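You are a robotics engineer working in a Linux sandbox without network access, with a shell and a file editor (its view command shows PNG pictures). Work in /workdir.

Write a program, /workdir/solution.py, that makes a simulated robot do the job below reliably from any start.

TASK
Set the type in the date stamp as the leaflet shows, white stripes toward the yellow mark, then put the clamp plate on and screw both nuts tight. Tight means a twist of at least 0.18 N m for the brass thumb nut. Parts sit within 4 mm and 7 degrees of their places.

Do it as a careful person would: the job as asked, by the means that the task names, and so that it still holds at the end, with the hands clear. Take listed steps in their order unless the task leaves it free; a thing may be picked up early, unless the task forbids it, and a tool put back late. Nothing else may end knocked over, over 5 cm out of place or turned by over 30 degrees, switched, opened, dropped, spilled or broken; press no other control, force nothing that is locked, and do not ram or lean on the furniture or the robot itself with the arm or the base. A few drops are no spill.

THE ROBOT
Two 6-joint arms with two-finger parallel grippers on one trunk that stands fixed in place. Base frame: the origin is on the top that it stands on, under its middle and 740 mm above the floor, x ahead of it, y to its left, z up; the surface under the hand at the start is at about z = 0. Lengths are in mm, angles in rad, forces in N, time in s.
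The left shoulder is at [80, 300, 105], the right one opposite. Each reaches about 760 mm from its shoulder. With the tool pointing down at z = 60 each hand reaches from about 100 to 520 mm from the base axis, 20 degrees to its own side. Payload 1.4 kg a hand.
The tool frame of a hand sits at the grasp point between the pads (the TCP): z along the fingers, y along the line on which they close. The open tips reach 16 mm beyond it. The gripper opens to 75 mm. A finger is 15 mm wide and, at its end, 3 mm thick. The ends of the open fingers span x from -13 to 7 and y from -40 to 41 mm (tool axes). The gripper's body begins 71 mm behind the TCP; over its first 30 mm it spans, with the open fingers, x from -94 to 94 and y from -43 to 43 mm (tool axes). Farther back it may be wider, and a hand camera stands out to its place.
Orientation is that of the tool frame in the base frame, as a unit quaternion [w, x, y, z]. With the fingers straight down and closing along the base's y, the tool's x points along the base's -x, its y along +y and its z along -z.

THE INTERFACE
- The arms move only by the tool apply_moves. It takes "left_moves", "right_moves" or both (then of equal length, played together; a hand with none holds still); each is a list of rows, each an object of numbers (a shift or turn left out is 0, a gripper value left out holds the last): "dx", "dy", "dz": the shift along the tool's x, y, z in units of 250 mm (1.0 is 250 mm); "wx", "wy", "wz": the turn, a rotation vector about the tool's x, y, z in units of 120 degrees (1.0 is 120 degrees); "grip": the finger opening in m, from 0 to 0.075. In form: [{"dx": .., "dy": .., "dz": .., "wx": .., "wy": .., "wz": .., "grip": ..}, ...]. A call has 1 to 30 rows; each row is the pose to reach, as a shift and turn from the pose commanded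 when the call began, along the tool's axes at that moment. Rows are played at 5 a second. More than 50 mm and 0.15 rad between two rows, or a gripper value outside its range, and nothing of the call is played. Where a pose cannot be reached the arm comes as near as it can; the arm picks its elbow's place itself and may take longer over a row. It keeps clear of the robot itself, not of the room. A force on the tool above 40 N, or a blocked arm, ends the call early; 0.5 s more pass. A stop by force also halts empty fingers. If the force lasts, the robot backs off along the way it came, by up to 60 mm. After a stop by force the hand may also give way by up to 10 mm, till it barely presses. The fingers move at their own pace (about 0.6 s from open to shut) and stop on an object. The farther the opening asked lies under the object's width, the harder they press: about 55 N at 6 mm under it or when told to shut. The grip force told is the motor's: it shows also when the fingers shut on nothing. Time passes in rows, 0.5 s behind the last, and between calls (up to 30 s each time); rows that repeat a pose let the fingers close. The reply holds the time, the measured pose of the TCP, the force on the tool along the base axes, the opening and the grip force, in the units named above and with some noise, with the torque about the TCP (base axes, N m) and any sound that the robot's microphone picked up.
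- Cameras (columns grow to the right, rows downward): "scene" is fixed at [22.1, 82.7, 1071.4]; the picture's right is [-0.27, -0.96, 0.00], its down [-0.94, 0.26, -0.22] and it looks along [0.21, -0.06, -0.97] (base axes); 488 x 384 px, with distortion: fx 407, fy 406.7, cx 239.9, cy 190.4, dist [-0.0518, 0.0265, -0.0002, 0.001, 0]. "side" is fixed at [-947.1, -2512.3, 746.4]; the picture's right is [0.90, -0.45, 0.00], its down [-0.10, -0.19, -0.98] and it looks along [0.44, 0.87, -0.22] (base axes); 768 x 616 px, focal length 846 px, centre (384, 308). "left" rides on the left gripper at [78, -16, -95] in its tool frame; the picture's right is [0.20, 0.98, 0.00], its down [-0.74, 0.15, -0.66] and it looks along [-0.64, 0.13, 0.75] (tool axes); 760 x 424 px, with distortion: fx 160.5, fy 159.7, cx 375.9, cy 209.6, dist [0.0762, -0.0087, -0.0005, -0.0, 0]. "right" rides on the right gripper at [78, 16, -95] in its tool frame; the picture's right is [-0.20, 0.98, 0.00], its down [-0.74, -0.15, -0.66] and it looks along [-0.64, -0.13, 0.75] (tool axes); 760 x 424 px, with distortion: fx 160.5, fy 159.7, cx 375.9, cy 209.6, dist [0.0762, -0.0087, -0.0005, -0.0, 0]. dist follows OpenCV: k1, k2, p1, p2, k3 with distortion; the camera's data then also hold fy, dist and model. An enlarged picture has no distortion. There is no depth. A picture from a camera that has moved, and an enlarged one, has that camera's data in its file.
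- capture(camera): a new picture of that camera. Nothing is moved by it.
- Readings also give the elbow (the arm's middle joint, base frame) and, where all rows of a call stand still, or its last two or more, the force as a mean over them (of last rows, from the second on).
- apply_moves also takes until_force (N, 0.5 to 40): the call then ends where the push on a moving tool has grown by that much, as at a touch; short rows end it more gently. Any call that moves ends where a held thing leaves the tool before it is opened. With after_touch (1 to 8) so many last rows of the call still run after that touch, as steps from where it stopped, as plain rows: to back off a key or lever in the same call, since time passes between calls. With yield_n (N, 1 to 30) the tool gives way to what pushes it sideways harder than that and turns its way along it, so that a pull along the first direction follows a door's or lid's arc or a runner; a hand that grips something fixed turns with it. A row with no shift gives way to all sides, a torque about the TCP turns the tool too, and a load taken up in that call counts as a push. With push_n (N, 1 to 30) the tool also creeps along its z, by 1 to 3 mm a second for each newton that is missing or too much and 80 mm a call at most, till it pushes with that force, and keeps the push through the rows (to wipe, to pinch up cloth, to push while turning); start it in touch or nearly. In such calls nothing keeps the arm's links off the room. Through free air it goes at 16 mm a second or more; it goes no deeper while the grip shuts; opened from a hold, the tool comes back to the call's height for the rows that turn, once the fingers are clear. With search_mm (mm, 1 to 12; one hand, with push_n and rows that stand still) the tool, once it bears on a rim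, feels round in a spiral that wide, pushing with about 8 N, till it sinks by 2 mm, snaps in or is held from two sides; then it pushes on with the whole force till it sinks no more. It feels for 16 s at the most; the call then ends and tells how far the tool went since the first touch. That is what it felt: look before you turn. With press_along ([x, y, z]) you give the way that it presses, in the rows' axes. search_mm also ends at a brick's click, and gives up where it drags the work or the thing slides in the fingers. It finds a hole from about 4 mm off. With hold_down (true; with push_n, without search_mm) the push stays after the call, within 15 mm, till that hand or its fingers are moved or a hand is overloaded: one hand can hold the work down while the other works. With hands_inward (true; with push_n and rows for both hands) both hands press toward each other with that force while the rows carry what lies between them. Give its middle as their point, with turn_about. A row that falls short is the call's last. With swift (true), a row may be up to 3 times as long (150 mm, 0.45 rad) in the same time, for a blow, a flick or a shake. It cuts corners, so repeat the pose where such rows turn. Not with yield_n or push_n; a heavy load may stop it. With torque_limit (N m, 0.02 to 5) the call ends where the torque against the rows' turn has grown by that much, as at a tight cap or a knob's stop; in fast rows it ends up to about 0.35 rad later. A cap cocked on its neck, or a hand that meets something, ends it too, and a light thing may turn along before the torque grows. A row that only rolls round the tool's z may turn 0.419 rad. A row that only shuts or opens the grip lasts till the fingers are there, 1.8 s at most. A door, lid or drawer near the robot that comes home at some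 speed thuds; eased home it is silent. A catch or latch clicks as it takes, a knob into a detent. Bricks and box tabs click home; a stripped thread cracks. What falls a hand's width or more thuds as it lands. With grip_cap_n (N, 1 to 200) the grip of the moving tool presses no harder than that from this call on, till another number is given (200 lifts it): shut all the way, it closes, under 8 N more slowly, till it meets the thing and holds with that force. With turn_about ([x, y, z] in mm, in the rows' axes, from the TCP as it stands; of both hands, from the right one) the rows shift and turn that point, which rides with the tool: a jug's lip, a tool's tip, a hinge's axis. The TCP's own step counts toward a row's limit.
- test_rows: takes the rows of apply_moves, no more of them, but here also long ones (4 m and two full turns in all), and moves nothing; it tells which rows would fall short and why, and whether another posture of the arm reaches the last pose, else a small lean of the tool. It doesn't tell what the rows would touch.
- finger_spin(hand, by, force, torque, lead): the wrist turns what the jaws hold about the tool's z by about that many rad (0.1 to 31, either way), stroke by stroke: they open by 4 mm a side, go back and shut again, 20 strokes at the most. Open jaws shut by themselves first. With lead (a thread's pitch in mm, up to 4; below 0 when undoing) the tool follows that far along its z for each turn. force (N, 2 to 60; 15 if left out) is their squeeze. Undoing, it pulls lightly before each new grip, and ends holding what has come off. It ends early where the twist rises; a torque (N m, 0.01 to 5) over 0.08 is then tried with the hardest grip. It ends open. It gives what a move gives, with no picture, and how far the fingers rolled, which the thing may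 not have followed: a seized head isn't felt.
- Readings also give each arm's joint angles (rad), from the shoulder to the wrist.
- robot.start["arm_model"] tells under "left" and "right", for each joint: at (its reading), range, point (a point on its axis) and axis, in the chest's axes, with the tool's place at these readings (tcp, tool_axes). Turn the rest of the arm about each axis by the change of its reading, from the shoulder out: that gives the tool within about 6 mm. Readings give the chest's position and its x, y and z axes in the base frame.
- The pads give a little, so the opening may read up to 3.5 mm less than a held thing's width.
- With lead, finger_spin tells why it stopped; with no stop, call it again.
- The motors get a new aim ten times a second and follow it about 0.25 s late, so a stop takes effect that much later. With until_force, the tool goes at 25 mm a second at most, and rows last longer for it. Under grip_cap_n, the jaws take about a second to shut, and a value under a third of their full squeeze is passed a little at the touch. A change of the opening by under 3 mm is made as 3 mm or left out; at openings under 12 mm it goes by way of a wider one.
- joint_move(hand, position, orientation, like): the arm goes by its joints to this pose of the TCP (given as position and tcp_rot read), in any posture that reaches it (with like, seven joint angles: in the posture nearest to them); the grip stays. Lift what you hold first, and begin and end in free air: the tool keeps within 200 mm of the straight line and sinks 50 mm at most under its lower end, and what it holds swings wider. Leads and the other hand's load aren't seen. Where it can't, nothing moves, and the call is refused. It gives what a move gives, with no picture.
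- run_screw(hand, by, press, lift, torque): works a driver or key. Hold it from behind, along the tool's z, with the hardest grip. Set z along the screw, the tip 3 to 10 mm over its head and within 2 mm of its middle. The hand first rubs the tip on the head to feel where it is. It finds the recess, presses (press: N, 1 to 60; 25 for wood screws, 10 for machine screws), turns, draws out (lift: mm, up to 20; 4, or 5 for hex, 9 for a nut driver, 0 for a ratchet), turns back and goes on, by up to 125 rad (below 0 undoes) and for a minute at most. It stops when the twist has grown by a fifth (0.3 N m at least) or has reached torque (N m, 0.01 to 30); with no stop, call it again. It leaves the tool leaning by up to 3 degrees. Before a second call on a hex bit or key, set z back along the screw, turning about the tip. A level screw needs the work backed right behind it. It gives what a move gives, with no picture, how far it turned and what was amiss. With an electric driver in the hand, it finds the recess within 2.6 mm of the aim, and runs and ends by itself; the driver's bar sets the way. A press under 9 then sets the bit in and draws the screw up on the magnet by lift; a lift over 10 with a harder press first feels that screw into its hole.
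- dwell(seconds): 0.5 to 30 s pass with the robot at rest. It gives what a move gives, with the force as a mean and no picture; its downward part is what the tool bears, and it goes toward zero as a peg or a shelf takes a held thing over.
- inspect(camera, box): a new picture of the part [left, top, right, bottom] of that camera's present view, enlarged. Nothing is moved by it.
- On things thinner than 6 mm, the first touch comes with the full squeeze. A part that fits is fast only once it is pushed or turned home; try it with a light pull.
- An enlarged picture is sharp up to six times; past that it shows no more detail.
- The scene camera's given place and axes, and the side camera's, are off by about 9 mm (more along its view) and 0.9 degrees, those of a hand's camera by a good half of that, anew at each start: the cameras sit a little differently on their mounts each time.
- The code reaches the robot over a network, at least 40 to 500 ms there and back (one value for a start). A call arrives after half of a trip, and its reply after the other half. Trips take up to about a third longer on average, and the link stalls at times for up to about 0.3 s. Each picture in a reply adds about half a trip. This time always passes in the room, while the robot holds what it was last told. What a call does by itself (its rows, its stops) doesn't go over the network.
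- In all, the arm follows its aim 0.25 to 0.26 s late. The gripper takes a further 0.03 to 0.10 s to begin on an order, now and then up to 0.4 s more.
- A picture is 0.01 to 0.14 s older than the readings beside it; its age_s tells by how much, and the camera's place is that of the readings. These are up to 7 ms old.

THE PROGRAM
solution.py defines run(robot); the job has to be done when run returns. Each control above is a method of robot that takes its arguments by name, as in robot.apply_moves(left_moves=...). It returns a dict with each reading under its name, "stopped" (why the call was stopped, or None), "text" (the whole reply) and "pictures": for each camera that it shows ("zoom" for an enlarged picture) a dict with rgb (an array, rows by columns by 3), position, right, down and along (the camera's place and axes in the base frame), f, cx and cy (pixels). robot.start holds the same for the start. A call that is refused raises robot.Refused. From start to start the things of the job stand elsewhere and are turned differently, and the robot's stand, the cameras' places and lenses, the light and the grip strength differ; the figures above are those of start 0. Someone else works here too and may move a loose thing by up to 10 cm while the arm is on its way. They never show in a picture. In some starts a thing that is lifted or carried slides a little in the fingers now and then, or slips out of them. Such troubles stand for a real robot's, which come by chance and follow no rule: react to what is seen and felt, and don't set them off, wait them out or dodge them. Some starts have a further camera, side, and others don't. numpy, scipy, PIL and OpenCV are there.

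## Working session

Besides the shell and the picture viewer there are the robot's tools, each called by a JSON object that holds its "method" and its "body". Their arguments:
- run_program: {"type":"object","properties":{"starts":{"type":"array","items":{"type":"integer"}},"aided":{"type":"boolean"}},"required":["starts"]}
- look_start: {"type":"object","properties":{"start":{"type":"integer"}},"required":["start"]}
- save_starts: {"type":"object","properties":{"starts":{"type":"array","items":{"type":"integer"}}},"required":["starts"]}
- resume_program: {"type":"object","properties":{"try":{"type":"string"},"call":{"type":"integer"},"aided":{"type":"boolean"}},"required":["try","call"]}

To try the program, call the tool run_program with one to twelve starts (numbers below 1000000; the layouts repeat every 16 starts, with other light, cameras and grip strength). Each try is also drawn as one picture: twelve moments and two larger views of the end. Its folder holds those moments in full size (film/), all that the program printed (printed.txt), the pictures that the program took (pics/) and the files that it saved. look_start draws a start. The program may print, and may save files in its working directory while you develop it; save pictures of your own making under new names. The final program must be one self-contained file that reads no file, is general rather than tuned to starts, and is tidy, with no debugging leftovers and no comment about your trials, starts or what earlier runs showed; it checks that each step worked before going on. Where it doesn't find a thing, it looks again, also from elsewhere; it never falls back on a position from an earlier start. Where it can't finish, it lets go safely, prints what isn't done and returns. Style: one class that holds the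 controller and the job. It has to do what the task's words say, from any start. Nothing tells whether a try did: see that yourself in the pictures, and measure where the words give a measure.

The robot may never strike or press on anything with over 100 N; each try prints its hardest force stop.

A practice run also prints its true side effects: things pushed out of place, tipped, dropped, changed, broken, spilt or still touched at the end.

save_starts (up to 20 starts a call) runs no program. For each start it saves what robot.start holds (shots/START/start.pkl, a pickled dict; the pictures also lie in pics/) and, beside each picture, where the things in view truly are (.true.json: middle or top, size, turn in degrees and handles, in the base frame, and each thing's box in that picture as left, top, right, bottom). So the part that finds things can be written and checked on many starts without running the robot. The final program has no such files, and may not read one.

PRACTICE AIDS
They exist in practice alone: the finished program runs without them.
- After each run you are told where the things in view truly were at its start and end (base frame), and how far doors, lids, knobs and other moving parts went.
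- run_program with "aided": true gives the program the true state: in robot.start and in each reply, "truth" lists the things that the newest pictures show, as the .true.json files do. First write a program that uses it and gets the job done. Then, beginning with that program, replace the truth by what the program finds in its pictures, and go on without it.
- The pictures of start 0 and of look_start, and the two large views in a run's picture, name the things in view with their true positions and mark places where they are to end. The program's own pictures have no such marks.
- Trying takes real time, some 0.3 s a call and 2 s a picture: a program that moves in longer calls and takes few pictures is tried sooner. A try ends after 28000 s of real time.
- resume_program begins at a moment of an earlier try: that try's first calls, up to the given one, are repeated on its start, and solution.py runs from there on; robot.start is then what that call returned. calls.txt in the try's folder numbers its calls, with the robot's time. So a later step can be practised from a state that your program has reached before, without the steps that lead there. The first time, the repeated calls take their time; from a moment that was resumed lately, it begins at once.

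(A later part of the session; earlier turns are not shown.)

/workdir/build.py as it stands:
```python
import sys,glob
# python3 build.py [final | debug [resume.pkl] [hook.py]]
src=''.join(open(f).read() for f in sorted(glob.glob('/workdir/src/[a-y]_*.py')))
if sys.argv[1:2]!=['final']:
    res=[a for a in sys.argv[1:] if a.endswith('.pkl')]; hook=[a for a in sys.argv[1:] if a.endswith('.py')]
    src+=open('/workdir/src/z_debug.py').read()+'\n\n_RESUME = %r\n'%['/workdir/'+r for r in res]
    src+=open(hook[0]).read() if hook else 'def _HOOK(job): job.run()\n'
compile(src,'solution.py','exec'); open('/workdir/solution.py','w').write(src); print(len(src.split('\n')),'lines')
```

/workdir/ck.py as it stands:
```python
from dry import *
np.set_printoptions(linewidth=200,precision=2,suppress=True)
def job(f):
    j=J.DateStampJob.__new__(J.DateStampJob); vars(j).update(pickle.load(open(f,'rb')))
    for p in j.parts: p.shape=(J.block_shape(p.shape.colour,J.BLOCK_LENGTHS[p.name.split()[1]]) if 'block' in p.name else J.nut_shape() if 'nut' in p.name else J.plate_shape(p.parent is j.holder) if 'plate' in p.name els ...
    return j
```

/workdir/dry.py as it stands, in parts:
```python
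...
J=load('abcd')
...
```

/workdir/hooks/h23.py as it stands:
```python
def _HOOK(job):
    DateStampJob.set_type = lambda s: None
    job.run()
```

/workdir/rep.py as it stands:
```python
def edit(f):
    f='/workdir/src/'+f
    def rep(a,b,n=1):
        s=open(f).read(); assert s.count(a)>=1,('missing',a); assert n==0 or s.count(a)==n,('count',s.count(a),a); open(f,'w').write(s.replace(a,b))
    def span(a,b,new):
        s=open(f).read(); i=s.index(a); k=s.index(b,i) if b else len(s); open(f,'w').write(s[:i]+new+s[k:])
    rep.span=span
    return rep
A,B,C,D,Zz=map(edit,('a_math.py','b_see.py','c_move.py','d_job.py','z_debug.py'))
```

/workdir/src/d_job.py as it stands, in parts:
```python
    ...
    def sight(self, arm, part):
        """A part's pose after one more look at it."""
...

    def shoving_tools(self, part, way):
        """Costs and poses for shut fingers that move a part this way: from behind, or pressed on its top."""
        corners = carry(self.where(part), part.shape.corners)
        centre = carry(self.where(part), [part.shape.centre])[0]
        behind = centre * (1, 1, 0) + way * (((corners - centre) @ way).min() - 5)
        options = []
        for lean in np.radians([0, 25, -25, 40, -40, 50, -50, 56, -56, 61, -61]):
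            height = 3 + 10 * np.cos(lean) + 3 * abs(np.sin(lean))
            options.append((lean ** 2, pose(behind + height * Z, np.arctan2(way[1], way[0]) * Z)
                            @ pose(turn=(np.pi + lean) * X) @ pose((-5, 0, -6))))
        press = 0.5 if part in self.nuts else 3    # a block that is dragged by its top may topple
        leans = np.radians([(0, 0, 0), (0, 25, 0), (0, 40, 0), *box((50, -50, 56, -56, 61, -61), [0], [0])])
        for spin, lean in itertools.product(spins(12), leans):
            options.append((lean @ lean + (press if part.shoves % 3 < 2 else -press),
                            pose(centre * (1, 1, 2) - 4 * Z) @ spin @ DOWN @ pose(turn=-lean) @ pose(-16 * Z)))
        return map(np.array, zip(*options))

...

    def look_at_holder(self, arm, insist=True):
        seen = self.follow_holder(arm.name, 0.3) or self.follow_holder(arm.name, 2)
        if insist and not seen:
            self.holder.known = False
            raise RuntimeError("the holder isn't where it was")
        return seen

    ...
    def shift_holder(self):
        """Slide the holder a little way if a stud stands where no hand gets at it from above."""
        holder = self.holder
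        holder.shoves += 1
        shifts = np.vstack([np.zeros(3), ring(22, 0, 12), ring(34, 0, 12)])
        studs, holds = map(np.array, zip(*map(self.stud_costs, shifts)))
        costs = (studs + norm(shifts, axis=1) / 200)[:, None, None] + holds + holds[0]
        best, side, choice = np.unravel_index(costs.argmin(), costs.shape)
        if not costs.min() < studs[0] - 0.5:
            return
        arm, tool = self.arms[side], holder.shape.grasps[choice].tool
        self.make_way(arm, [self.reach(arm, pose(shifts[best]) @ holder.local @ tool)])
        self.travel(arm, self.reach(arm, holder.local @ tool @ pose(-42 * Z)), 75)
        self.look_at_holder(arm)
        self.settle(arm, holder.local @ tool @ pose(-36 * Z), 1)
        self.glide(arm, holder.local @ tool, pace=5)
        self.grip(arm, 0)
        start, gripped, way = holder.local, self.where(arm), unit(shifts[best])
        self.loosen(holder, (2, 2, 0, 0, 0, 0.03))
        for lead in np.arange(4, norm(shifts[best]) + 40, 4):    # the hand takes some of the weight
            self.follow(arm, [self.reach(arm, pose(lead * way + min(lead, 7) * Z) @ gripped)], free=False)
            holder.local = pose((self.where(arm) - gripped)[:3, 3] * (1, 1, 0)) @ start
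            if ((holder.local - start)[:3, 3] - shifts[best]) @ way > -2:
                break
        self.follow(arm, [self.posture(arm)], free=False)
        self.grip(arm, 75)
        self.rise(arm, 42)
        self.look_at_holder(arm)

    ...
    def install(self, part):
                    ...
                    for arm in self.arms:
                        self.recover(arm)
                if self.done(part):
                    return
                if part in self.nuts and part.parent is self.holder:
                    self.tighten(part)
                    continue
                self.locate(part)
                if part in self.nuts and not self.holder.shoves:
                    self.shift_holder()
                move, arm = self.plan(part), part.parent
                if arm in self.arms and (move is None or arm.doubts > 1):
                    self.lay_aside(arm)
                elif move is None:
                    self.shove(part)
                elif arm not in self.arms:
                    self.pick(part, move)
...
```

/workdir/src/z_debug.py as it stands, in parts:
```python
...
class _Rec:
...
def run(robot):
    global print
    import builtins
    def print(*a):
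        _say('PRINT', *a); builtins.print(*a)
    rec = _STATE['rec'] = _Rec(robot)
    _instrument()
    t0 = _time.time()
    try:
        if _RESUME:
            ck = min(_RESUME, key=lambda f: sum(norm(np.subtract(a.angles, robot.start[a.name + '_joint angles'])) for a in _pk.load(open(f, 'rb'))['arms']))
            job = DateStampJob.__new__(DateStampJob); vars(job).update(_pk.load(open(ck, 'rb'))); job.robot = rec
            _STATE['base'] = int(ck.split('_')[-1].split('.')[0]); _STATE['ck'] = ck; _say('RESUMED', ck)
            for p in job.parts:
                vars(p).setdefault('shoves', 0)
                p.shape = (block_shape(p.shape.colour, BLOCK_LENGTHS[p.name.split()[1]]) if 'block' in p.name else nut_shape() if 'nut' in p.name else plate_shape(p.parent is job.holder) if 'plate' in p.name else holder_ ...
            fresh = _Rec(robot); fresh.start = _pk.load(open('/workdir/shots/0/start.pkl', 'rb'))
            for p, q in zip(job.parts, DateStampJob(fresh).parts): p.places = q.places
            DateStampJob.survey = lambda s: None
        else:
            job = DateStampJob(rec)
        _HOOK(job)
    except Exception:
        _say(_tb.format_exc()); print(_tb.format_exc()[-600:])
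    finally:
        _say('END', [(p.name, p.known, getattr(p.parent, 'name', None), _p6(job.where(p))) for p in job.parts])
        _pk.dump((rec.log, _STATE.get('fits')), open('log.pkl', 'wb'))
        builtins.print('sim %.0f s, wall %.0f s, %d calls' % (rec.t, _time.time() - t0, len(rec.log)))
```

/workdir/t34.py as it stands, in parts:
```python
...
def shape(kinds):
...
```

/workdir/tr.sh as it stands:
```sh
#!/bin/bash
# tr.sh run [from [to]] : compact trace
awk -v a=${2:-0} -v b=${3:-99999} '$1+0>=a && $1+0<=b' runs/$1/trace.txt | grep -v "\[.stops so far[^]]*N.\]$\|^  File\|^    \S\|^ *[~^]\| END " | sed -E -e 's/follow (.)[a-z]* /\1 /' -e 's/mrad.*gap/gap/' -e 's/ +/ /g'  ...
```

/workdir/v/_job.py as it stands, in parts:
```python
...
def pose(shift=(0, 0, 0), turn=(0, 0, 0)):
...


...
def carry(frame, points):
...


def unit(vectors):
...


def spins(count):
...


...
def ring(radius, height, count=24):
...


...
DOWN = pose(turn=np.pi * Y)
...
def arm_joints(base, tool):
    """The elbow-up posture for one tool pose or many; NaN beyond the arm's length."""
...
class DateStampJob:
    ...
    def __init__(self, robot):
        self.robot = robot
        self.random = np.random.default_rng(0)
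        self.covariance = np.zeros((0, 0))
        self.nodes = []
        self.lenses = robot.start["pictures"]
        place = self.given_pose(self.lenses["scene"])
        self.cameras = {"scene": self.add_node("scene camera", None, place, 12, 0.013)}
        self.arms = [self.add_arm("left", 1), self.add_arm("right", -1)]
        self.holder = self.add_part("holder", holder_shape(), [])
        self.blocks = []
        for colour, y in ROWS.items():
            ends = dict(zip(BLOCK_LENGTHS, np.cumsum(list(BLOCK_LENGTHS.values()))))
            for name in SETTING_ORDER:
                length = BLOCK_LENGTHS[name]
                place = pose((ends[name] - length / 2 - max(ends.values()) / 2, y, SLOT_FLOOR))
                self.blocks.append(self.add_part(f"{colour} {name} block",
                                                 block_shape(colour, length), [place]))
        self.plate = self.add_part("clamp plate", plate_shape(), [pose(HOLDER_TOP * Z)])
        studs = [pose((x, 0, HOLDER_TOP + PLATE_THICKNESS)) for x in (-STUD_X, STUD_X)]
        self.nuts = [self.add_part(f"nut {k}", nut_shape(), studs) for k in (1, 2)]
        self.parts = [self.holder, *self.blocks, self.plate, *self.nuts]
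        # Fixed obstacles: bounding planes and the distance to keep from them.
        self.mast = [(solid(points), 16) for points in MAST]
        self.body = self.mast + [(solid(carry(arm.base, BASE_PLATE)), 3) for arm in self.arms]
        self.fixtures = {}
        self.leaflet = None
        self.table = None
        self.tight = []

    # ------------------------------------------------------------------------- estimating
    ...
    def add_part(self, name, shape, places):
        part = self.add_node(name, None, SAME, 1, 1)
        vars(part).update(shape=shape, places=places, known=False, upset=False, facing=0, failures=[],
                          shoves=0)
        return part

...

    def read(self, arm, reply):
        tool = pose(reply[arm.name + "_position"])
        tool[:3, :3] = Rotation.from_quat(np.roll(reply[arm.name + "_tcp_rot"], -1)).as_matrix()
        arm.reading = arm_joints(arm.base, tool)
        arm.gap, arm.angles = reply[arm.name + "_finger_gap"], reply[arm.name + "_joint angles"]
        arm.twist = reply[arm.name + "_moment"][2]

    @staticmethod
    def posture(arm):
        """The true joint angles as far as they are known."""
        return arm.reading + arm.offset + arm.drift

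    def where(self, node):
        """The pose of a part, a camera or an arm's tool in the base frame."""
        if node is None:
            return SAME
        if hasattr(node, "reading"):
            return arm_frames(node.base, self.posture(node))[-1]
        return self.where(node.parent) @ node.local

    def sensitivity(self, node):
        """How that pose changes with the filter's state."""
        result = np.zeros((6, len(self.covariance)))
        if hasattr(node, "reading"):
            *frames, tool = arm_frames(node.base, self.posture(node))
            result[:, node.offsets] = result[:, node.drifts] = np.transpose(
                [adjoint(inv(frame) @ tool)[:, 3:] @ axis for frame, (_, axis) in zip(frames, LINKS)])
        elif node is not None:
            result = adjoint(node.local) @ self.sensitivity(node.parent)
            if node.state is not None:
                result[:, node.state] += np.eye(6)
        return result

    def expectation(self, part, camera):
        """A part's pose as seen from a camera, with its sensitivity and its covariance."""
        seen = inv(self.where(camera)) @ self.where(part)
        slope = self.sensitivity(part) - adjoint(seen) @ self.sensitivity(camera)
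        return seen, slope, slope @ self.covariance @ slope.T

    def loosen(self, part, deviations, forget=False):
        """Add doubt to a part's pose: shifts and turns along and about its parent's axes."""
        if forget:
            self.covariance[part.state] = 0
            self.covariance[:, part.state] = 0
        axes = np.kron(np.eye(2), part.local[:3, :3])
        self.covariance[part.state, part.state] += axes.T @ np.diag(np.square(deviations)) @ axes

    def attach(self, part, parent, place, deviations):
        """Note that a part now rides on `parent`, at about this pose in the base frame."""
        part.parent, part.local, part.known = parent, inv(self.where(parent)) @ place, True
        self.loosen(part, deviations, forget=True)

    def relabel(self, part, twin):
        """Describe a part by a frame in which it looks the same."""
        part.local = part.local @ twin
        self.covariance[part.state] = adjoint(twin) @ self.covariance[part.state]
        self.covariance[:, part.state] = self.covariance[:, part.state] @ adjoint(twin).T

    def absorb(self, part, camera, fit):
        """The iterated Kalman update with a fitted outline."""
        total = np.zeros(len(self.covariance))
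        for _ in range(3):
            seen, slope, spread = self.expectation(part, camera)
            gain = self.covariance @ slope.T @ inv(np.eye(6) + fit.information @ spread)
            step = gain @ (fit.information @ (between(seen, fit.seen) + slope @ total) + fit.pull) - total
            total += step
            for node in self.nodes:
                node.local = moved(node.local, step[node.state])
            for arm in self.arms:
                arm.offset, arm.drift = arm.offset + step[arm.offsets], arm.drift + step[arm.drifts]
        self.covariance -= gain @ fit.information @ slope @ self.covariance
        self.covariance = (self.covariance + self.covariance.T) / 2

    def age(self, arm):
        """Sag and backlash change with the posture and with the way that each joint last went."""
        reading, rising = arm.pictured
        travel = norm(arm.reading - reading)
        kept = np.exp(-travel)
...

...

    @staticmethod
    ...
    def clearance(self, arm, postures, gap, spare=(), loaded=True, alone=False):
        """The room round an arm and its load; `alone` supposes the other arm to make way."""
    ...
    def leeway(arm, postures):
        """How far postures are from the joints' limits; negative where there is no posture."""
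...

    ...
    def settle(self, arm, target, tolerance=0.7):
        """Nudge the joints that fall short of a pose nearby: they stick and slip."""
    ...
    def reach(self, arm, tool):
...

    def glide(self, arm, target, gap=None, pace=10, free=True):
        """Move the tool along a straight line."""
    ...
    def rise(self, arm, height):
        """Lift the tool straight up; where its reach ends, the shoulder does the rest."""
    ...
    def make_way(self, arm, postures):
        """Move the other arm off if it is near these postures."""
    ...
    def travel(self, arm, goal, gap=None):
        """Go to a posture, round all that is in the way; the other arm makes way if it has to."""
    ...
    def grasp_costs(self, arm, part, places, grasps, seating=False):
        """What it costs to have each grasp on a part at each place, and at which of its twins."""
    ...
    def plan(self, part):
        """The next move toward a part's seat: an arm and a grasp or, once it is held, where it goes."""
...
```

```bash
cd /workdir && cat rep.py && cat > /tmp/e1.py <<'EOF'
import sys; sys.path.insert(0,'/workdir')
from rep import *
D.span('    def shoving_tools(self, part, way):', '    def look_at_holder(self, arm, insist=True):', '''    @staticmethod
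    def shoving_tools(part, place, way):
        """Costs and poses for shut fingers that move a part this way, from behind or by its top."""
        corners = carry(place, part.shape.corners)
        centre = carry(place, [part.shape.centre])[0]
        behind = centre * (1, 1, 0) + way * (((corners - centre) @ way).min() - 5)
        options = []
        for lean in np.radians([0, 25, -25, 40, -40, 50, -50, 56, -56, 61, -61]):
            height = 3 + 10 * np.cos(lean) + 3 * abs(np.sin(lean))
            options.append((lean ** 2, pose(behind + height * Z, np.arctan2(way[1], way[0]) * Z)
                            @ pose(turn=(np.pi + lean) * X) @ pose((-5, 0, -6))))
        top = pose(centre * (1, 1, 2) - 4 * Z)    # the last resort: it may slip or topple
        for spin, lean in itertools.product(spins(12), np.radians([0, -25])):
            options.append((6 + lean ** 2, top @ spin @ DOWN @ pose(turn=lean * Y) @ pose(-16 * Z)))
        return map(np.array, zip(*options))

    def shoves(self, part, place):
        """The shoves that the arms can give a part at this place."""
        for shift in np.vstack([ring(distance, 0, 32) for distance in (45, 75, 105)]):
            points = carry(place, part.shape.point[::4]) + np.outer((0.3, 0.65, 1), shift)[:, None]
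            if self.room(points, np.zeros(points.shape[1]), [part]).min() < 2:
                continue
            costs, tools = self.shoving_tools(part, place, unit(shift))
            stages = [tools @ pose(-42 * Z), *(pose(k * shift) @ tools for k in (0, 0.5, 1))]
            for arm in self.arms:
                postures = arm_joints(arm.base, np.array(stages))
                fit = self.leeway(arm, postures).min(0) > 0.05
                if fit.any():
                    room = self.clearance(arm, postures[:, fit], 0, [part], alone=True)
                    fit[fit] = room.min(0) > 1.5
                if fit.any():
                    best = np.where(fit, costs, np.inf).argmin()
                    yield Record(cost=1 + costs[best] + norm(shift) / 200, arm=arm,
                                 tool=tools[best], shift=shift)

    def plan_shove(self, part):
        """The first of the shoves that bring a part to where it can be gripped."""
        def promise(end):
            distance = min(norm((end.place - arm.base)[:2, 3]) for arm in self.arms)
            return end.cost + max(distance - 620, 0) / 30

        ends, best = [Record(cost=0, place=self.where(part), first=None)], Record(cost=np.inf)
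        for _ in range(12):
            start = min(ends, key=promise)
            new = [Record(cost=start.cost + shove.cost, place=pose(shove.shift) @ start.place,
                          first=start.first or shove) for shove in self.shoves(part, start.place)]
            for end, arm in itertools.product(new, self.arms):
                if end.cost < best.cost:
                    grips = self.grasp_costs(arm, part, end.place[None], part.shape.grasps)[0]
                    if end.cost + grips.min() < best.cost:
                        best = Record(cost=end.cost + grips.min(), first=end.first)
            ends = [end for end in ends + new if promise(end) + 2.5 < best.cost
                    and norm((end.place - start.place)[:3, 3]) > 30]
            if not ends:
                break
        if best.cost == np.inf:
            raise RuntimeError(f"no way to handle the {part.name} was found")
        return best.first

    def shove(self, part):
        """Where no grasp is to be had, move a part over the table to a better place."""
        shove, place = self.plan_shove(part), self.where(part)
        arm = shove.arm
        self.make_way(arm, [self.reach(arm, pose(shove.shift) @ shove.tool)])
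        self.travel(arm, self.reach(arm, shove.tool @ pose(-42 * Z)), 0)
        tool = pose((self.sight(arm, part) - place)[:3, 3]) @ shove.tool
        self.settle(arm, tool @ pose(-36 * Z), 1.5)
        self.glide(arm, tool @ pose(-10 * Z), pace=8)
        self.glide(arm, tool, pace=4, free=False)
        part.known = False
        self.glide(arm, pose(shove.shift) @ tool, pace=5, free=False)
        self.rise(arm, 50)

''')
D('''        holder = self.holder
        holder.shoves += 1
''','''        holder, self.shift_due = self.holder, False
''')
D('if part in self.nuts and not self.holder.shoves:','if part in self.nuts and self.shift_due:')
B('''upset=False, facing=0, failures=[],
                          shoves=0)''','''upset=False, facing=0, failures=[])''')
B('''        self.tight = []
''','''        self.shift_due = True
        self.tight = []
''')
Zz("""            for p in job.parts:
                vars(p).setdefault('shoves', 0)
""","""            vars(job).setdefault('shift_due', True)
            for p in job.parts:
""")
EOF
python3 /tmp/e1.py; grep -n "glide" snap/src_040/d_job.py | sed -n 8,14p; sed -n '/def shove(/,/def look_at_holder/p' snap/src_040/d_job.py
```

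```text
def edit(f):
    f='/workdir/src/'+f
    def rep(a,b,n=1):
        s=open(f).read(); assert s.count(a)>=1,('missing',a); assert n==0 or s.count(a)==n,('count',s.count(a),a); open(f,'w').write(s.replace(a,b))
    def span(a,b,new):
        s=open(f).read(); i=s.index(a); k=s.index(b,i) if b else len(s); open(f,'w').write(s[:i]+new+s[k:])
    rep.span=span
    return rep
A,B,C,D,Zz=map(edit,('a_math.py','b_see.py','c_move.py','d_job.py','z_debug.py'))
182:        self.glide(arm, target @ pose(-42 * Z), pace=14)
259:        self.glide(arm, tool @ pose(-12 * Z), pace=8)
260:        self.glide(arm, tool, pace=4, free=False)
262:        self.glide(arm, pose(shift) @ tool, pace=5, free=False)
297:            self.glide(arm, self.over(arm, seat, z=height), pace=3, free=False)
305:                    self.glide(arm, self.over(arm, seat, *miss[:2], miss[2] + 3), pace=3, free=False)
326:        self.glide(arm, self.over(arm, seat, x=outward, z=26), pace=8)
    def shove(self, part):
        """Where no grasp is to be had, move a part over the table to a better place."""
        arm, tool, shift = self.plan_shove(part)
        place = self.where(part)
        part.shoves += 1
        self.make_way(arm, [self.reach(arm, pose(shift) @ tool)])
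        self.travel(arm, self.reach(arm, tool @ pose(-42 * Z)), 0)
        tool = pose((self.sight(arm, part) - place)[:3, 3]) @ tool
        self.settle(arm, tool @ pose(-36 * Z), 1.5)
        self.glide(arm, tool @ pose(-12 * Z), pace=8)
        self.glide(arm, tool, pace=4, free=False)
        part.known = False
        self.glide(arm, pose(shift) @ tool, pace=5, free=False)
        self.rise(arm, 50)

    def look_at_holder(self, arm, insist=True):
```

```bash
cd /workdir && sed -i 's/self.glide(arm, tool @ pose(-10 \* Z), pace=8)/self.glide(arm, tool @ pose(-12 * Z), pace=8)/' src/d_job.py && cat > t50.py <<'EOF'
from ck import *
for f in sys.argv[1:]:
    j=job(f); nut=[p for p in j.parts if p.parent is None and p is not j.holder]; nut=max(nut,key=lambda p:min(np.linalg.norm((j.where(p)-a.base)[:2,3]) for a in j.arms))
    print(f,nut.name)
    for k in range(6):
        t=time.time(); m=j.plan(nut)
        if m: print('  grasp',m.arm.name,j.where(nut)[:2,3]); break
        s=j.plan_shove(nut); print('  at',j.where(nut)[:2,3],s.arm.name,'lean %.0f'%np.degrees(np.arccos(-s.tool[2,2])),'z %.0f'%s.tool[2,3],s.shift,'%.1f s'%(time.time()-t))
        nut.local=J.pose(s.shift*(1-7/np.linalg.norm(s.shift)))@nut.local
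EOF
python3 t50.py runs/040_start119/ck_391.pkl runs/038_start103/ck_416.pkl runs/033_start87/ck_415.pkl runs/040_start115/ck_292.pkl
```

```text
runs/040_start119/ck_391.pkl nut 1
  at [727.56  -7.58] left lean 61 z 13 [-40.18 -97.01   0.  ] 5.9 s
  at [690.06 -98.12] left lean 61 z 13 [-17.22 -41.57   0.  ] 5.2 s
  grasp right [ 675.51 -133.23]
runs/038_start103/ck_416.pkl nut 1
  at [726.37  -5.52] right lean 56 z 14 [-40.18  97.01   0.  ] 5.5 s
  at [688.87  85.02] left lean 50 z 16 [ 0. 45.  0.] 5.0 s
  at [688.87 123.02] left lean 40 z 17 [-17.22 -41.57   0.  ] 4.9 s
  grasp left [674.33  87.92]
runs/033_start87/ck_415.pkl nut 1
  at [726.61  -8.61] right lean 56 z 14 [-40.18  97.01   0.  ] 5.4 s
  at [689.11  81.93] left lean 50 z 16 [ 0. 75.  0.] 5.1 s
  grasp left [689.11 149.93]
runs/040_start115/ck_292.pkl blue year block
  at [677.07  49.8 ] right lean 50 z 16 [-17.22  41.57   0.  ] 1.1 s
  grasp left [662.53  84.91]
```

```bash
cd /workdir && cat > /tmp/e1.py <<'EOF'
import sys; sys.path.insert(0,'/workdir')
from rep import *
D('''            stages = [tools @ pose(-42 * Z), *(pose(k * shift) @ tools for k in (0, 0.5, 1))]
''','''            stroke = shift + 6 * unit(shift)    # the fingers begin a little behind the part
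            stages = [tools @ pose(-42 * Z), *(pose(k * stroke) @ tools for k in (0, 0.5, 1))]
''')
D('tool=tools[best], shift=shift)','tool=tools[best], shift=shift, stroke=stroke)')
D('pose(shove.shift) @ shove.tool','pose(shove.stroke) @ shove.tool')
D('pose(shove.shift) @ tool','pose(shove.stroke) @ tool')
D('for distance in (45, 75, 105)]):','for distance in (40, 70, 100)]):')
EOF
python3 /tmp/e1.py; sed -i 's/(1-7\/np.linalg.norm(s.shift))/(1-2\/np.linalg.norm(s.shift))/' t50.py; python3 t50.py runs/040_start119/ck_391.pkl runs/038_start103/ck_416.pkl runs/033_start87/ck_415.pkl; python3 build.py debug runs/040_start119/ck_391.pkl hooks/h23.py
```

```text
runs/040_start119/ck_391.pkl nut 1
  at [727.56  -7.58] left lean 61 z 13 [-38.27 -92.39   0.  ] 5.7 s
  at [690.06 -98.12] left lean 61 z 13 [-15.31 -36.96   0.  ] 5.1 s
  grasp right [ 675.51 -133.23]
runs/038_start103/ck_416.pkl nut 1
  at [726.37  -5.52] right lean 56 z 14 [-38.27  92.39   0.  ] 5.2 s
  at [688.87  85.02] left lean 50 z 16 [ 0. 70.  0.] 4.7 s
  grasp left [688.87 153.02]
runs/033_start87/ck_415.pkl nut 1
  at [726.61  -8.61] left lean 61 z 13 [-38.27 -92.39   0.  ] 5.0 s
  at [689.11 -99.15] right lean 50 z 16 [ -0. -40.   0.] 4.7 s
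  grasp right [ 689.11 -137.15]
2140 lines
```

{"method": "resume_program", "body": {"try": "040_start119", "call": 391}}

```text
start 119: the program ran to its end; ended at 1061 s after 371 calls; force stops 0; side effects: none; picture: runs/044_start119/film.png
truly, at the start (base frame, mm): type holder middle [383.0, -32.0, 24.0], turned -178.0 degrees; red word block middle [651.0, -168.0, 17.0], turned 151.0 degrees; red day block middle [194.0, -153.0, 17.0], turned -83.0 degrees; red month block middle [497.0, 130.0, 17.0], turned 163.0 degrees; red year block middle [91.0, 24.0, 17.0], turned 91.0 degrees; blue word block middle [304.0, -192.0, 17.0], turned -168.0 degrees; blue day block middle [317.0, 137.0, 17.0], turned 40.0 degrees; blue month block middle [-11.0, -107.0, 17.0], turned -124.0 degrees; blue year block middle [634.0, 89.0, 17.0], turned -45.0 degrees; clamp plate middle [414.0, -128.0, 4.0], turned -179.0 degrees; brass thumb nut middle [722.0, -10.0, 7.0], turned -40.0 degrees; brass thumb nut middle [206.0, -30.0, 7.0], turned 167.0 degrees; date stamp leaflet middle [383.0, -343.0, 133.0], turned -177.0 degrees
truly, at the end (base frame, mm): type holder middle [383.0, -32.0, 24.0], turned -178.0 degrees; red word block middle [343.0, -48.0, 37.0], turned -178.0 degrees; red day block middle [376.0, -47.0, 37.0], turned -178.0 degrees; red month block middle [399.0, -46.0, 37.0], turned -178.0 degrees; red year block middle [431.0, -45.0, 37.0], turned -178.0 degrees; blue word block middle [341.0, -19.0, 37.0], turned -178.0 degrees; blue day block middle [375.0, -17.0, 37.0], turned -178.0 degrees; blue month block middle [398.0, -17.0, 37.0], turned -178.0 degrees; blue year block middle [430.0, -15.0, 37.0], turned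 -178.0 degrees; clamp plate middle [384.0, -32.0, 34.0], turned -178.0 degrees; brass thumb nut middle [279.0, -36.0, 45.0], turned 150.0 degrees; brass thumb nut middle [487.0, -28.0, 45.0], turned 118.0 degrees; date stamp leaflet middle [383.0, -343.0, 133.0], turned -177.0 degrees
Trouble: nut 2 didn't take the thread.
The type is set and both nuts are tight.
sim 1061 s, wall 915 s, 371 calls
```

```bash
cd /workdir && W=150 ./tr.sh 044_start119 0 110 | grep  "> \|identify.*nut\|PRINT" | grep -v "park\|discover\|search" | head -30; grep -an "didn't take" runs/044_start119/trace.txt | cut -c1-50
```

```text
 0 p0 0.0 > shift_holder
 0 p0 0.0 > shove nut 1
 3 p1 431.2 identify brass [724. -5. 12.] nut 1 [727.4 -7.2 0.1 -0.1 -0.1 0. ] 0
 16 p8 446.6 identify brass [692. -95. 12.] nut 1 [692.7 -95.6 0. -0. -0. -0. ] 0
 16 p8 446.6 > shove nut 1
 18 p9 456.3 identify brass [688. -98. 12.] nut 1 [692.7 -95.6 0. -0. -0. -0. ] 0
 33 p16 470.8 identify brass [ 681. -120. 12.] nut 1 [ 681.2 -121.2 0. -0. -0. -0. ] 0
 33 p16 470.8 > shove nut 1
 35 p17 481.0 identify brass [ 679. -121. 12.] nut 1 [ 681.1 -121.3 0. -0. -0. -0. ] 0
 51 p26 495.8 identify brass [ 680. -102. 12.] nut 1 [ 680.4 -103. 0. -0. -0. -0. ] 0
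 51 p26 495.8 > shove nut 1
 53 p27 504.9 identify brass [ 671. -100. 12.] nut 1 [ 680.1 -103.2 0.1 0. -0.1 -0. ] 0
 67 p34 517.4 identify brass [ 672. -140. 12.] nut 1 [ 672.6 -140.8 0. -0. -0. -0. ] 0
 67 p34 517.4 > pick nut 1
 69 p35 523.3 identify brass [ 658. -137. 12.] nut 1 [ 672.7 -140.7 0. -0.1 0. -0. ] 0
 71 p36 524.9 identify brass [ 660. -141. 12.] nut 1 [ 672.6 -140.7 0. -0.1 -0. -0. ] 0
 80 p37 533.2 > set_down right
 86 p38 543.3 > pick nut 1
 88 p39 546.1 identify brass [ 328. -138. 12.] nut 1 [ 330. -140.1 -0.1 0. 0. -15. ] 0
 90 p40 547.6 identify brass [ 330. -137. 12.] nut 1 [ 330. -140.1 -0.1 0. 0. -15. ] 0
 97 p41 554.1 > start_nut right
351: 225 p66   801.3 PRINT Trouble: nut 2 didn't t
```

```bash
cd /workdir && cat > /tmp/e1.py <<'EOF'
import sys; sys.path.insert(0,'/workdir')
from rep import *
D('''            new = [Record(cost=start.cost + shove.cost, place=pose(shove.shift) @ start.place,
                          first=start.first or shove) for shove in self.shoves(part, start.place)]
            for end, arm in itertools.product(new, self.arms):
                if end.cost < best.cost:
                    grips = self.grasp_costs(arm, part, end.place[None], part.shape.grasps)[0]
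                    if end.cost + grips.min() < best.cost:
                        best = Record(cost=end.cost + grips.min(), first=end.first)
            ends = [end for end in ends + new if promise(end) + 2.5 < best.cost
''','''            for shove in self.shoves(part, start.place):
                end = Record(cost=start.cost + shove.cost, place=pose(shove.shift) @ start.place,
                             first=start.first or shove)
                ends.append(end)
                if end.cost < best.cost:    # best if it also does where the shove falls short
                    places = np.array([end.place, pose(-14 * unit(shove.shift)) @ end.place])
                    full, short = np.min([self.grasp_costs(arm, part, places, part.shape.grasps)[0]
                                          for arm in self.arms], (0, 2))
                    cost = end.cost + full + 3 * (short == np.inf)
                    if cost < best.cost:
                        best = Record(cost=cost, first=end.first)
            ends = [end for end in ends if promise(end) + 2.5 < best.cost
''')
EOF
python3 /tmp/e1.py; sed -i 's/(1-2\/np.linalg.norm(s.shift))/(1-9\/np.linalg.norm(s.shift))/' t50.py; python3 t50.py runs/040_start119/ck_391.pkl runs/038_start103/ck_416.pkl runs/033_start87/ck_415.pkl; W=150 ./tr.sh 044_start119 205 245 | grep -v "fit "
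```

```text
runs/040_start119/ck_391.pkl nut 1
  at [727.56  -7.58] left lean 61 z 13 [-38.27 -92.39   0.  ] 7.8 s
  at [692.73 -91.65] left lean 61 z 13 [-15.31 -36.96   0.  ] 5.9 s
  at [ 680.87 -120.29] right lean 40 z 17 [ 7.8  39.23  0.  ] 6.4 s
  at [686.92 -89.89] left lean 61 z 13 [-22.22 -33.26   0.  ] 5.4 s
  grasp right [ 669.7  -115.67]
runs/038_start103/ck_416.pkl nut 1
  at [726.37  -5.52] right lean 56 z 14 [-38.27  92.39   0.  ] 5.7 s
  at [691.55  78.56] left lean 50 z 16 [ 0. 70.  0.] 5.4 s
  grasp left [691.55 139.56]
runs/033_start87/ck_415.pkl nut 1
  at [726.61  -8.61] left lean 61 z 13 [-38.27 -92.39   0.  ] 5.7 s
  at [691.79 -92.68] right lean 50 z 16 [ -0. -70.   0.] 4.9 s
  grasp right [ 691.79 -153.68]
 205 p62 772.6 hold [ -0.1 -5.3 17.4 -113.9 114.3 24.2]
 205 p62 772.6 plan nut 2 {'seated': np.True_, 'place': array([-104., 0., 38., 0., 0., 90.])}
 205 p62 772.6 > start_nut right
 206 p62 777.8 r [484.8 -52. 97.3] err [-0.4 -2.7 1.5] gap 24.4 F [-12.5, -4.5, -4.6] M -0.06
 207 p63 777.8 holder right True [ 387. -27.8 0.3 -0.1 0.2 -177.9]
 208 p64 777.8 hold [ 0.1 -4. 18.9 -114.8 115.2 22.9]
 209 p65 777.8 look right stud True [-104. -0. 0. 0. 0. 0.] facing 0
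 210 p65 779.6 r [486.2 -42.2 89.7] err [-0.5 0.3 0.3] gap 24.4 F [-6.7, -3.6, -2.9] M 0.05
 211 p66 779.6 look right stud True [-104. -0. 0. 0. 0. 0.] facing 0
 212 p66 781.8 r [488.2 -30.4 67.2] err [-1. -1.7 -3. ] gap 24.4 F [-1.4, -2.5, 0.0] M 0.07
 216 p66 784.9 settle right [ 4.3 -1.7 4.1] [0.4 0.9 0.3] lag [-6. 15. 5. 5. -8. 2.]
 217 p66 786.5 r [488.6 -26.8 68.8] err [-0.6 2. 6.6] gap 24.4 F [4.6, 2.1, 3.6] M 0.06
 217 p66 786.5 miss nut 2 [ 0.47 -2.1 11.6 -0.29 0.34 0.44]
 218 p66 787.5 r [488.7 -26.5 73.3] err [-0. 0.2 1.4] gap 24.4 F [-0.1, -0.7, -0.9] M 0.01
 220 p66 789.1 settle right [0.1 0.4 0.1] [-0.1 0. -0.2] lag [ 1. 11. -12. 8. -5. -0.]
 221 p66 792.6 r [489.8 -27.9 69. ] err [0.6 0.9 6.8] gap 24.4 F [6.9, 4.3, 4.6] M -0.07
 221 p66 792.6 miss nut 2 [-0.74 -1.04 11.81 -0.48 0.46 0.08]
 222 p66 796.0 r [490.7 -28.1 68.7] err [1.4 0.7 6.4] gap 24.4 F [-7.5, -3.2, -1.1] M 0.02
 222 p66 796.0 miss nut 2 [-1.77 -0.77 11.49 -0.42 0.95 0.07]
 223 p66 799.4 r [486.9 -20.9 68.8] err [0.1 0.2 2. ] gap 24.4 F [-10.4, -9.0, -4.6] M 0.07
 224 p66 800.5 r [487.3 -19.3 69.3] err [-0.1 0.6 2.6] gap 24.4 F [-2.4, -2.7, 0.2] M 0.05
 224 p66 800.5 TURN False 17 twist 0.05 [0.1, 0.07, 0.05] z 19.0
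 225 p66 801.3 r [486.6 -19.2 74. ] err [-1. -0.1 -1. ] gap 24.4 F [-4.7, -4.8, -2.6] M 0.05
 225 p66 801.3 PRINT Trouble: nut 2 didn't take the thread.
 225 p66 801.3 > recover left
 225 p66 801.3 > recover right
 226 p66 802.3 r [487.3 -19. 93.5] err [ 0.2 -0.2 4.1] gap 24.4 F [-7.6, -6.2, -3.9] M 0.04
 226 p66 802.3 plan nut 2 {'seated': np.True_, 'place': array([-104., 0., 38., 0., 0., 120.])}
 226 p66 802.3 > start_nut right
 227 p66 806.3 r [484.3 -43.9 94.6] err [ 0.1 0.9 -3.3] gap 24.1 F [11.2, 6.7, 2.4] M 0.02
 228 p67 806.3 holder right True [ 386.2 -28.3 0.3 -0. 0.1 -178. ]
 229 p68 806.3 hold [ 0.1 -3.6 20.1 -115.2 115.6 22.2]
 230 p69 806.3 look right stud True [-104. 0. 0. 0. 0. 0.] facing 0
 231 p69 807.8 r [484.8 -43.4 90.6] err [ 0.1 -1.8 -0.3] gap 24.1 F [0.9, 1.1, 0.6] M 0.0
 232 p70 807.8 look right stud True [-104. 0. 0. 0. 0. 0.] facing 0
 233 p70 810.0 r [487.1 -30.3 67.8] err [-1. -1. -3.5] gap 24.1 F [-9.1, -5.5, -2.8] M 0.03
 237 p70 813.6 settle right [ 1.3 -1.9 2.8] [ 0. 0. -0.] lag [ -3. -11. 12. -2. -6. -6.]
 238 p70 815.0 r [486.4 -27.7 65.1] err [-1.7 1.6 1.8] gap 24.1 F [6.2, 3.7, 5.9] M 0.04
 238 p70 815.0 miss nut 2 [ 1.7 -1.69 6.75 -0.14 -0.25 -0.02]
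 239 p70 818.4 r [483.8 -22.5 64.6] err [-0. -0.1 1.2] gap 24.1 F [-10.9, -10.7, -4.8] M 0.11
 240 p70 819.2 r [483.9 -22.2 64.8] err [-0.2 -0.2 1.5] gap 24.1 F [-8.9, -8.1, -4.3] M 0.11
 240 p70 819.2 TURN False 16 twist 0.11 [0.1, 0.11, 0.11] z 20.0
 241 p70 820.0 r [484.3 -22.5 65.6] err [ 0.1 -0.5 -5. ] gap 24.1 F [-10.9, -9.3, -9.5] M 0.11
 242 p70 820.8 r [484.2 -22.4 65.3] err [ 0.3 -0.2 0.5] gap 24.1 F [-5.1, -5.4, -5.1] M 0.05
 243 p70 821.8 grip right 38 38.1
 244 p70 823.3 r [486.3 -20.3 104.6] err [0.9 1.1 0.6] gap 38.1 F [-3.6, -2.8, -3.0] M 0.03
 245 p71 823.3 holder right True [ 385.5 -29.7 0.4 -0. 0.1 -177.9]
```

```bash
cd /workdir && grep -a "PRINT" runs/040_*/trace.txt | grep -v "type is set\|start119" | sed -E 's/runs.040_start//; s/.trace.txt: */ /; s/ +/ /g' | cut -c1-110; grep -al "leant\|leaned" runs/04*/trace.txt runs/04*/calls.txt
```

```text
112 355 p126 405.6 PRINT Trouble: the clamp plate doesn't go down over the type and the studs.
112 369 p129 432.1 PRINT Trouble: the clamp plate doesn't go down over the type and the studs.
113 107 p77 111.4 PRINT Trouble: the red month block isn't where it was.
113 277 p134 331.3 PRINT Trouble: the blue word block has been moved.
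114 76 p46 82.2 PRINT Trouble: the red month block isn't where it was.
115 242 p95 293.3 PRINT Trouble: the blue month block isn't in the fingers as it should be.
115 245 p96 297.8 PRINT Trouble: the blue month block isn't in the fingers as it should be.
115 419 p152 524.6 PRINT Trouble: there is no room to take the nut 1.
120 271 p117 336.9 PRINT Trouble: the blue year block wasn't gripped as planned.
120 377 p146 483.5 PRINT Trouble: the left arm stopped short.
120 418 p159 545.0 PRINT Trouble: the clamp plate doesn't go down over the type and the studs.
120 435 p162 577.4 PRINT Trouble: the clamp plate doesn't go down over the type and the studs.
120 856 p248 1334.5 PRINT Trouble: the left arm stopped short.
127 541 p165 737.0 PRINT Trouble: the left arm stopped short.
```

```bash
cd /workdir && W=160 ./tr.sh 040_start112 335 384 | cut -d' ' -f2-
```

```text
335 p122 371.5 r [ 426.9 -117.6 19.3] err [-0.3 0.3 1.2] gap 73.7 F [-0.4, 0.3, 1.5] M 0.0
335 p122 371.5 settle right [ 0.4 -0.2 1.2] [ 0. -0. -0.] lag [ 4. -9. -12. 11. -7. 7.]
336 p122 373.0 grip right 0 57.5
337 p122 374.1 r [ 424.8 -118. 21. ] err [-2.4 0. -5. ] gap 57.5 F [-1.2, 0.0, -3.1] M 0.0
338 p122 375.3 r [ 424.7 -118.5 50.9] err [-2.2 -1. -9.2] gap 57.5 F [0.2, 0.3, -3.8] M -0.03
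339 p123 375.3 fit clamp plate right sup 0.73 share 0.81 surp 0.2 [-0.5 0.2 -0.1 0.1 0.3 0. ]
339 p123 375.3 hold [ 0.1 -0.1 18.2 179.9 -0. 0.4]
339 p123 375.3 plan clamp plate {'seated': np.True_, 'place': array([ 0., 0., 30., 0., 0., 180.])}
339 p123 375.3 > fit_plate right
340 p123 379.4 r [ 234.7 -152.5 88.5] err [ 1.2 -0. -4.2] gap 57.5 F [-3.5, -1.3, -2.7] M -0.06
341 p124 379.4 fit holder right sup 0.99 share 0.48 surp 1.3 [ 0.8 0.3 1.7 0.2 -0.4 -0.2]
341 p124 379.4 holder right True [ 227.4 -113.5 0.4 -0.2 0.2 7.8]
342 p125 379.4 fit clamp plate right sup 0.75 share 0.82 surp 0.1 [-0.3 0. -0.1 0.1 -0.1 -0. ]
342 p125 379.4 hold [ 0.4 -0.1 18.3 179.8 0. 0.3]
343 p125 381.4 r [ 230.7 -120.2 80. ] err [ 2.3 0.8 -1.8] gap 57.5 F [-4.3, -3.6, -4.8] M 0.05
344 p126 381.4 fit holder right sup 1.00 share 0.24 surp 0.9 [-0.7 0.9 -0.3 0.1 0.2 0.1]
344 p126 381.4 look right holder True [ 227.5 -113.5 0.4 -0.2 0.2 7.9] facing 6.0
345 p126 382.9 r [ 228.5 -112.9 76.4] err [ 1.2 0.2 -1.4] gap 57.5 F [-1.8, -3.4, -2.3] M 0.04
348 p126 385.5 settle right [-0.2 0.3 0.1] [-0.3 -0.1 0.2] lag [ 4. 21. 13. -10. 3. 3.]
349 p126 386.9 r [ 228.2 -113.6 65.9] err [ 1. -0.5 -0.8] gap 57.5 F [-0.3, -0.4, 0.6] M 0.05
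349 p126 386.9 miss clamp plate [ 1.09 -0.74 17.17 -0.4 -0.6 0.15]
350 p126 388.2 r [ 227.9 -113.3 64.5] err [ 0.7 -0.2 4.7] gap 57.5 F [3.3, 2.5, 7.3] M -0.01
350 p126 388.2 miss clamp plate [ 0.72 -0.37 15.73 -0.27 -0.26 0.16]
351 p126 391.2 r [ 227. -112.4 64.6] err [-0.3 0.8 4.9] gap 57.5 F [-2.3, -4.7, 0.3] M -0.05
351 p126 391.2 miss clamp plate [ 0.04 0.94 15.88 0.4 -0.64 0.04]
352 p126 394.3 r [ 226.8 -112.1 64.6] err [-0.5 1.1 4.9] gap 57.5 F [4.0, 1.9, 4.3] M 0.01
352 p126 394.3 miss clamp plate [-0.17 1.26 15.87 0.41 -0.53 0.05]
353 p126 396.3 r [ 227.3 -112.2 64.7] err [0. 0.9 4.9] gap 57.5 F [0.9, -0.7, 1.7] M 0.11
353 p126 396.3 miss clamp plate [ 0.27 0.94 15.95 0.19 -0.4 0.05]
354 p126 401.0 r [ 227.9 -112.6 64.7] err [0.7 0.5 5. ] gap 57.5 F [3.1, 3.3, 3.3] M 0.03
354 p126 401.0 miss clamp plate [ 0.86 0.4 15.96 -0.05 -0.5 -0.07]
355 p126 405.6 r [ 227.6 -112.5 64.7] err [0.4 0.7 4.9] gap 57.5 F [4.1, 1.4, 3.6] M 0.04
355 p126 405.6 miss clamp plate [ 0.52 0.79 15.94 0.53 -0.3 0.17]
355 p126 405.6 PRINT Trouble: the clamp plate doesn't go down over the type and the studs.
355 p126 405.6 > recover left
355 p126 405.6 > recover right
356 p126 406.9 r [ 227. -112.3 88.2] err [-0.6 0.2 -1.8] gap 57.5 F [-0.5, -1.1, -4.2] M 0.0
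356 p126 406.9 plan clamp plate {'seated': np.True_, 'place': array([ 0., 0., 30., 0., 0., 180.])}
356 p126 406.9 > fit_plate right
357 p126 407.9 r [ 232.3 -154. 91.6] err [-0.6 -1.3 -1.2] gap 57.5 F [2.2, 2.5, -2.2] M -0.08
358 p127 407.9 fit holder right sup 1.00 share 0.37 surp 1.6 [ 0.9 -1.5 -0.6 -0.2 -0.1 -0.2]
358 p127 407.9 holder right True [ 227.4 -113.5 0.4 -0.2 0.2 7.8]
359 p128 407.9 fit clamp plate right sup 0.77 share 0.82 surp 0.7 [-0.2 0.1 0. 0.1 -0.7 -0. ]
359 p128 407.9 hold [ 0.8 -0.2 18.2 179.8 0. -0.8]
360 p128 410.2 r [ 228.1 -121.3 81.8] err [ 0.1 -0.2 0. ] gap 57.5 F [-3.0, -4.7, -3.2] M 0.08
361 p129 410.2 fit holder right sup 0.99 share 0.32 surp 1.5 [0.1 1.6 0.8 0.1 0. 0.2]
361 p129 410.2 look right holder True [ 227.5 -113.5 0.4 -0.2 0.2 7.9] facing 6.0
362 p129 411.9 r [ 226.9 -112.6 76.7] err [-0.1 0.5 -0.9] gap 57.5 F [-0.3, -0.5, -2.8] M 0.08
362 p129 411.9 settle right [-0. -0.5 -0.9] [-0.1 0.1 -0.1] lag [ 0. 1. 16. -3. -9. -3.]
363 p129 413.3 r [ 226.7 -113.2 65.9] err [-0.2 -0.1 -0.8] gap 57.5 F [0.2, 0.9, 0.0] M -0.06
363 p129 413.3 miss clamp plate [-0.07 0.04 17.19 0.21 -0.3 0.17]
364 p129 414.6 r [ 226.3 -112.8 64.3] err [-0.6 0.4 4.6] gap 57.5 F [0.7, -0.8, 4.5] M -0.01
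364 p129 414.6 miss clamp plate [-0.42 0.5 15.59 0.22 -0.3 0.29]
365 p129 417.6 r [ 227.1 -112.6 64.3] err [0.2 0.6 4.6] gap 57.5 F [2.0, 2.4, 3.3] M 0.0
365 p129 417.6 miss clamp plate [ 0.36 0.64 15.59 0.33 -0.19 0.06]
366 p129 420.7 r [ 226.7 -112.4 64.3] err [-0.2 0.8 4.6] gap 57.5 F [2.4, 1.9, 4.0] M 0.02
366 p129 420.7 miss clamp plate [-0.02 0.85 15.59 0.23 -0.19 -0.05]
367 p129 422.8 r [ 226.8 -112.5 64.4] err [-0.1 0.7 4.7] gap 57.5 F [3.3, 2.5, 2.6] M -0.02
367 p129 422.8 miss clamp plate [ 0.11 0.77 15.7 0.33 -0.31 -0.05]
368 p129 427.4 r [ 227.3 -112.7 64.3] err [0.4 0.5 4.6] gap 57.5 F [3.5, 2.1, 2.8] M 0.03
368 p129 427.4 miss clamp plate [ 0.63 0.52 15.62 0.33 -0.42 -0.17]
369 p129 432.1 r [ 228. -111.9 64.6] err [1.1 1.3 4.9] gap 57.5 F [4.1, 1.6, 3.4] M 0.0
369 p129 432.1 miss clamp plate [ 1.33 1.24 15.91 0.33 -0.19 0.06]
369 p129 432.1 PRINT Trouble: the clamp plate doesn't go down over the type and the studs.
369 p129 432.1 > recover left
369 p129 432.1 > recover right
370 p129 433.3 r [ 226.6 -113.6 89.2] err [-1.4 -1.8 -0.8] gap 57.5 F [-0.4, -0.7, -3.5] M 0.01
370 p129 433.3 plan clamp plate {'seated': np.True_, 'place': array([ 0., 0., 30., 0., 0., 180.])}
370 p129 433.3 > fit_plate right
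371 p129 434.4 r [ 230.9 -154.5 92.7] err [-1.6 -1.8 -0.1] gap 57.5 F [1.9, 2.7, -1.2] M -0.08
372 p130 434.4 fit holder right sup 1.00 share 0.37 surp 0.7 [ 0.4 -1. -0.5 -0.2 -0.1 -0.2]
372 p130 434.4 holder right True [ 227.4 -113.5 0.4 -0.2 0.2 7.8]
373 p131 434.4 fit clamp plate right sup 0.74 share 0.82 surp 0.4 [-0.1 0. 0.1 0.1 -0.5 -0. ]
373 p131 434.4 hold [ 1.1 -0.1 18.1 179.7 0.1 -1.6]
374 p131 436.6 r [ 228.2 -121.9 80.9] err [ 0.4 -0.8 -0.8] gap 57.5 F [-1.8, -3.2, -4.4] M 0.06
375 p132 436.6 fit holder right sup 1.00 share 0.32 surp 0.6 [-0.1 1.1 0.5 0.2 0. 0.2]
375 p132 436.6 look right holder True [ 227.5 -113.4 0.4 -0.2 0.2 7.8] facing 6.0
376 p132 438.4 r [ 226.7 -112.7 77.2] err [ 0. 0.4 -0.4] gap 57.5 F [-2.6, -2.8, -3.8] M 0.03
376 p132 438.4 settle right [ 0.1 -0.4 -0.4] [-0.1 0. 0. ] lag [ -0. 1. 15. -2. -10. -6.]
377 p132 439.8 r [ 226.5 -111.9 66.8] err [-0.1 1.3 0.2] gap 57.5 F [0.9, -0.1, -0.6] M 0.06
377 p132 439.8 miss clamp plate [ 0.16 1.32 18.25 0.05 -0.27 -0.3 ]
378 p132 441.1 r [ 227.2 -112.3 64.5] err [0.7 0.9 4.9] gap 57.5 F [1.7, 1.5, 4.8] M -0.05
378 p132 441.1 miss clamp plate [ 0.83 0.79 15.96 0.16 -0.28 -0.3 ]
379 p132 444.1 r [ 227. -112.3 64.8] err [0.5 0.9 5.2] gap 57.5 F [3.8, 3.9, 2.9] M -0.04
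379 p132 444.1 miss clamp plate [ 0.69 0.98 16.17 0.38 -0.41 -0.18]
380 p132 447.2 r [ 227. -111.6 64.6] err [0.4 1.6 5.1] gap 57.5 F [4.6, 1.5, 4.6] M 0.07
380 p132 447.2 miss clamp plate [ 0.71 1.58 16.07 0.38 -0.3 -0.07]
381 p132 448.2 r [ 226.3 -112.2 67. ] err [-0.8 -0.7 -0.7] gap 57.5 F [0.3, -1.4, -2.2] M -0.04
382 p132 449.1 settle right [ 0.2 -0.5 0.1] [-0.2 0. -0.1] lag [ -2. 12. 18. -14. 2. -6.]
383 p132 451.5 r [ 227.8 -112.5 64.7] err [1.2 0.7 5.1] gap 57.5 F [1.5, 1.3, 3.3] M -0.05
383 p132 451.5 miss clamp plate [ 1.43 0.57 16.1 0.25 -0.63 -0.42]
384 p132 452.6 r [ 227.5 -113.3 67.3] err [-0.5 -0.8 -0.4] gap 57.5 F [-1.8, -0.9, -4.2] M -0.03
```

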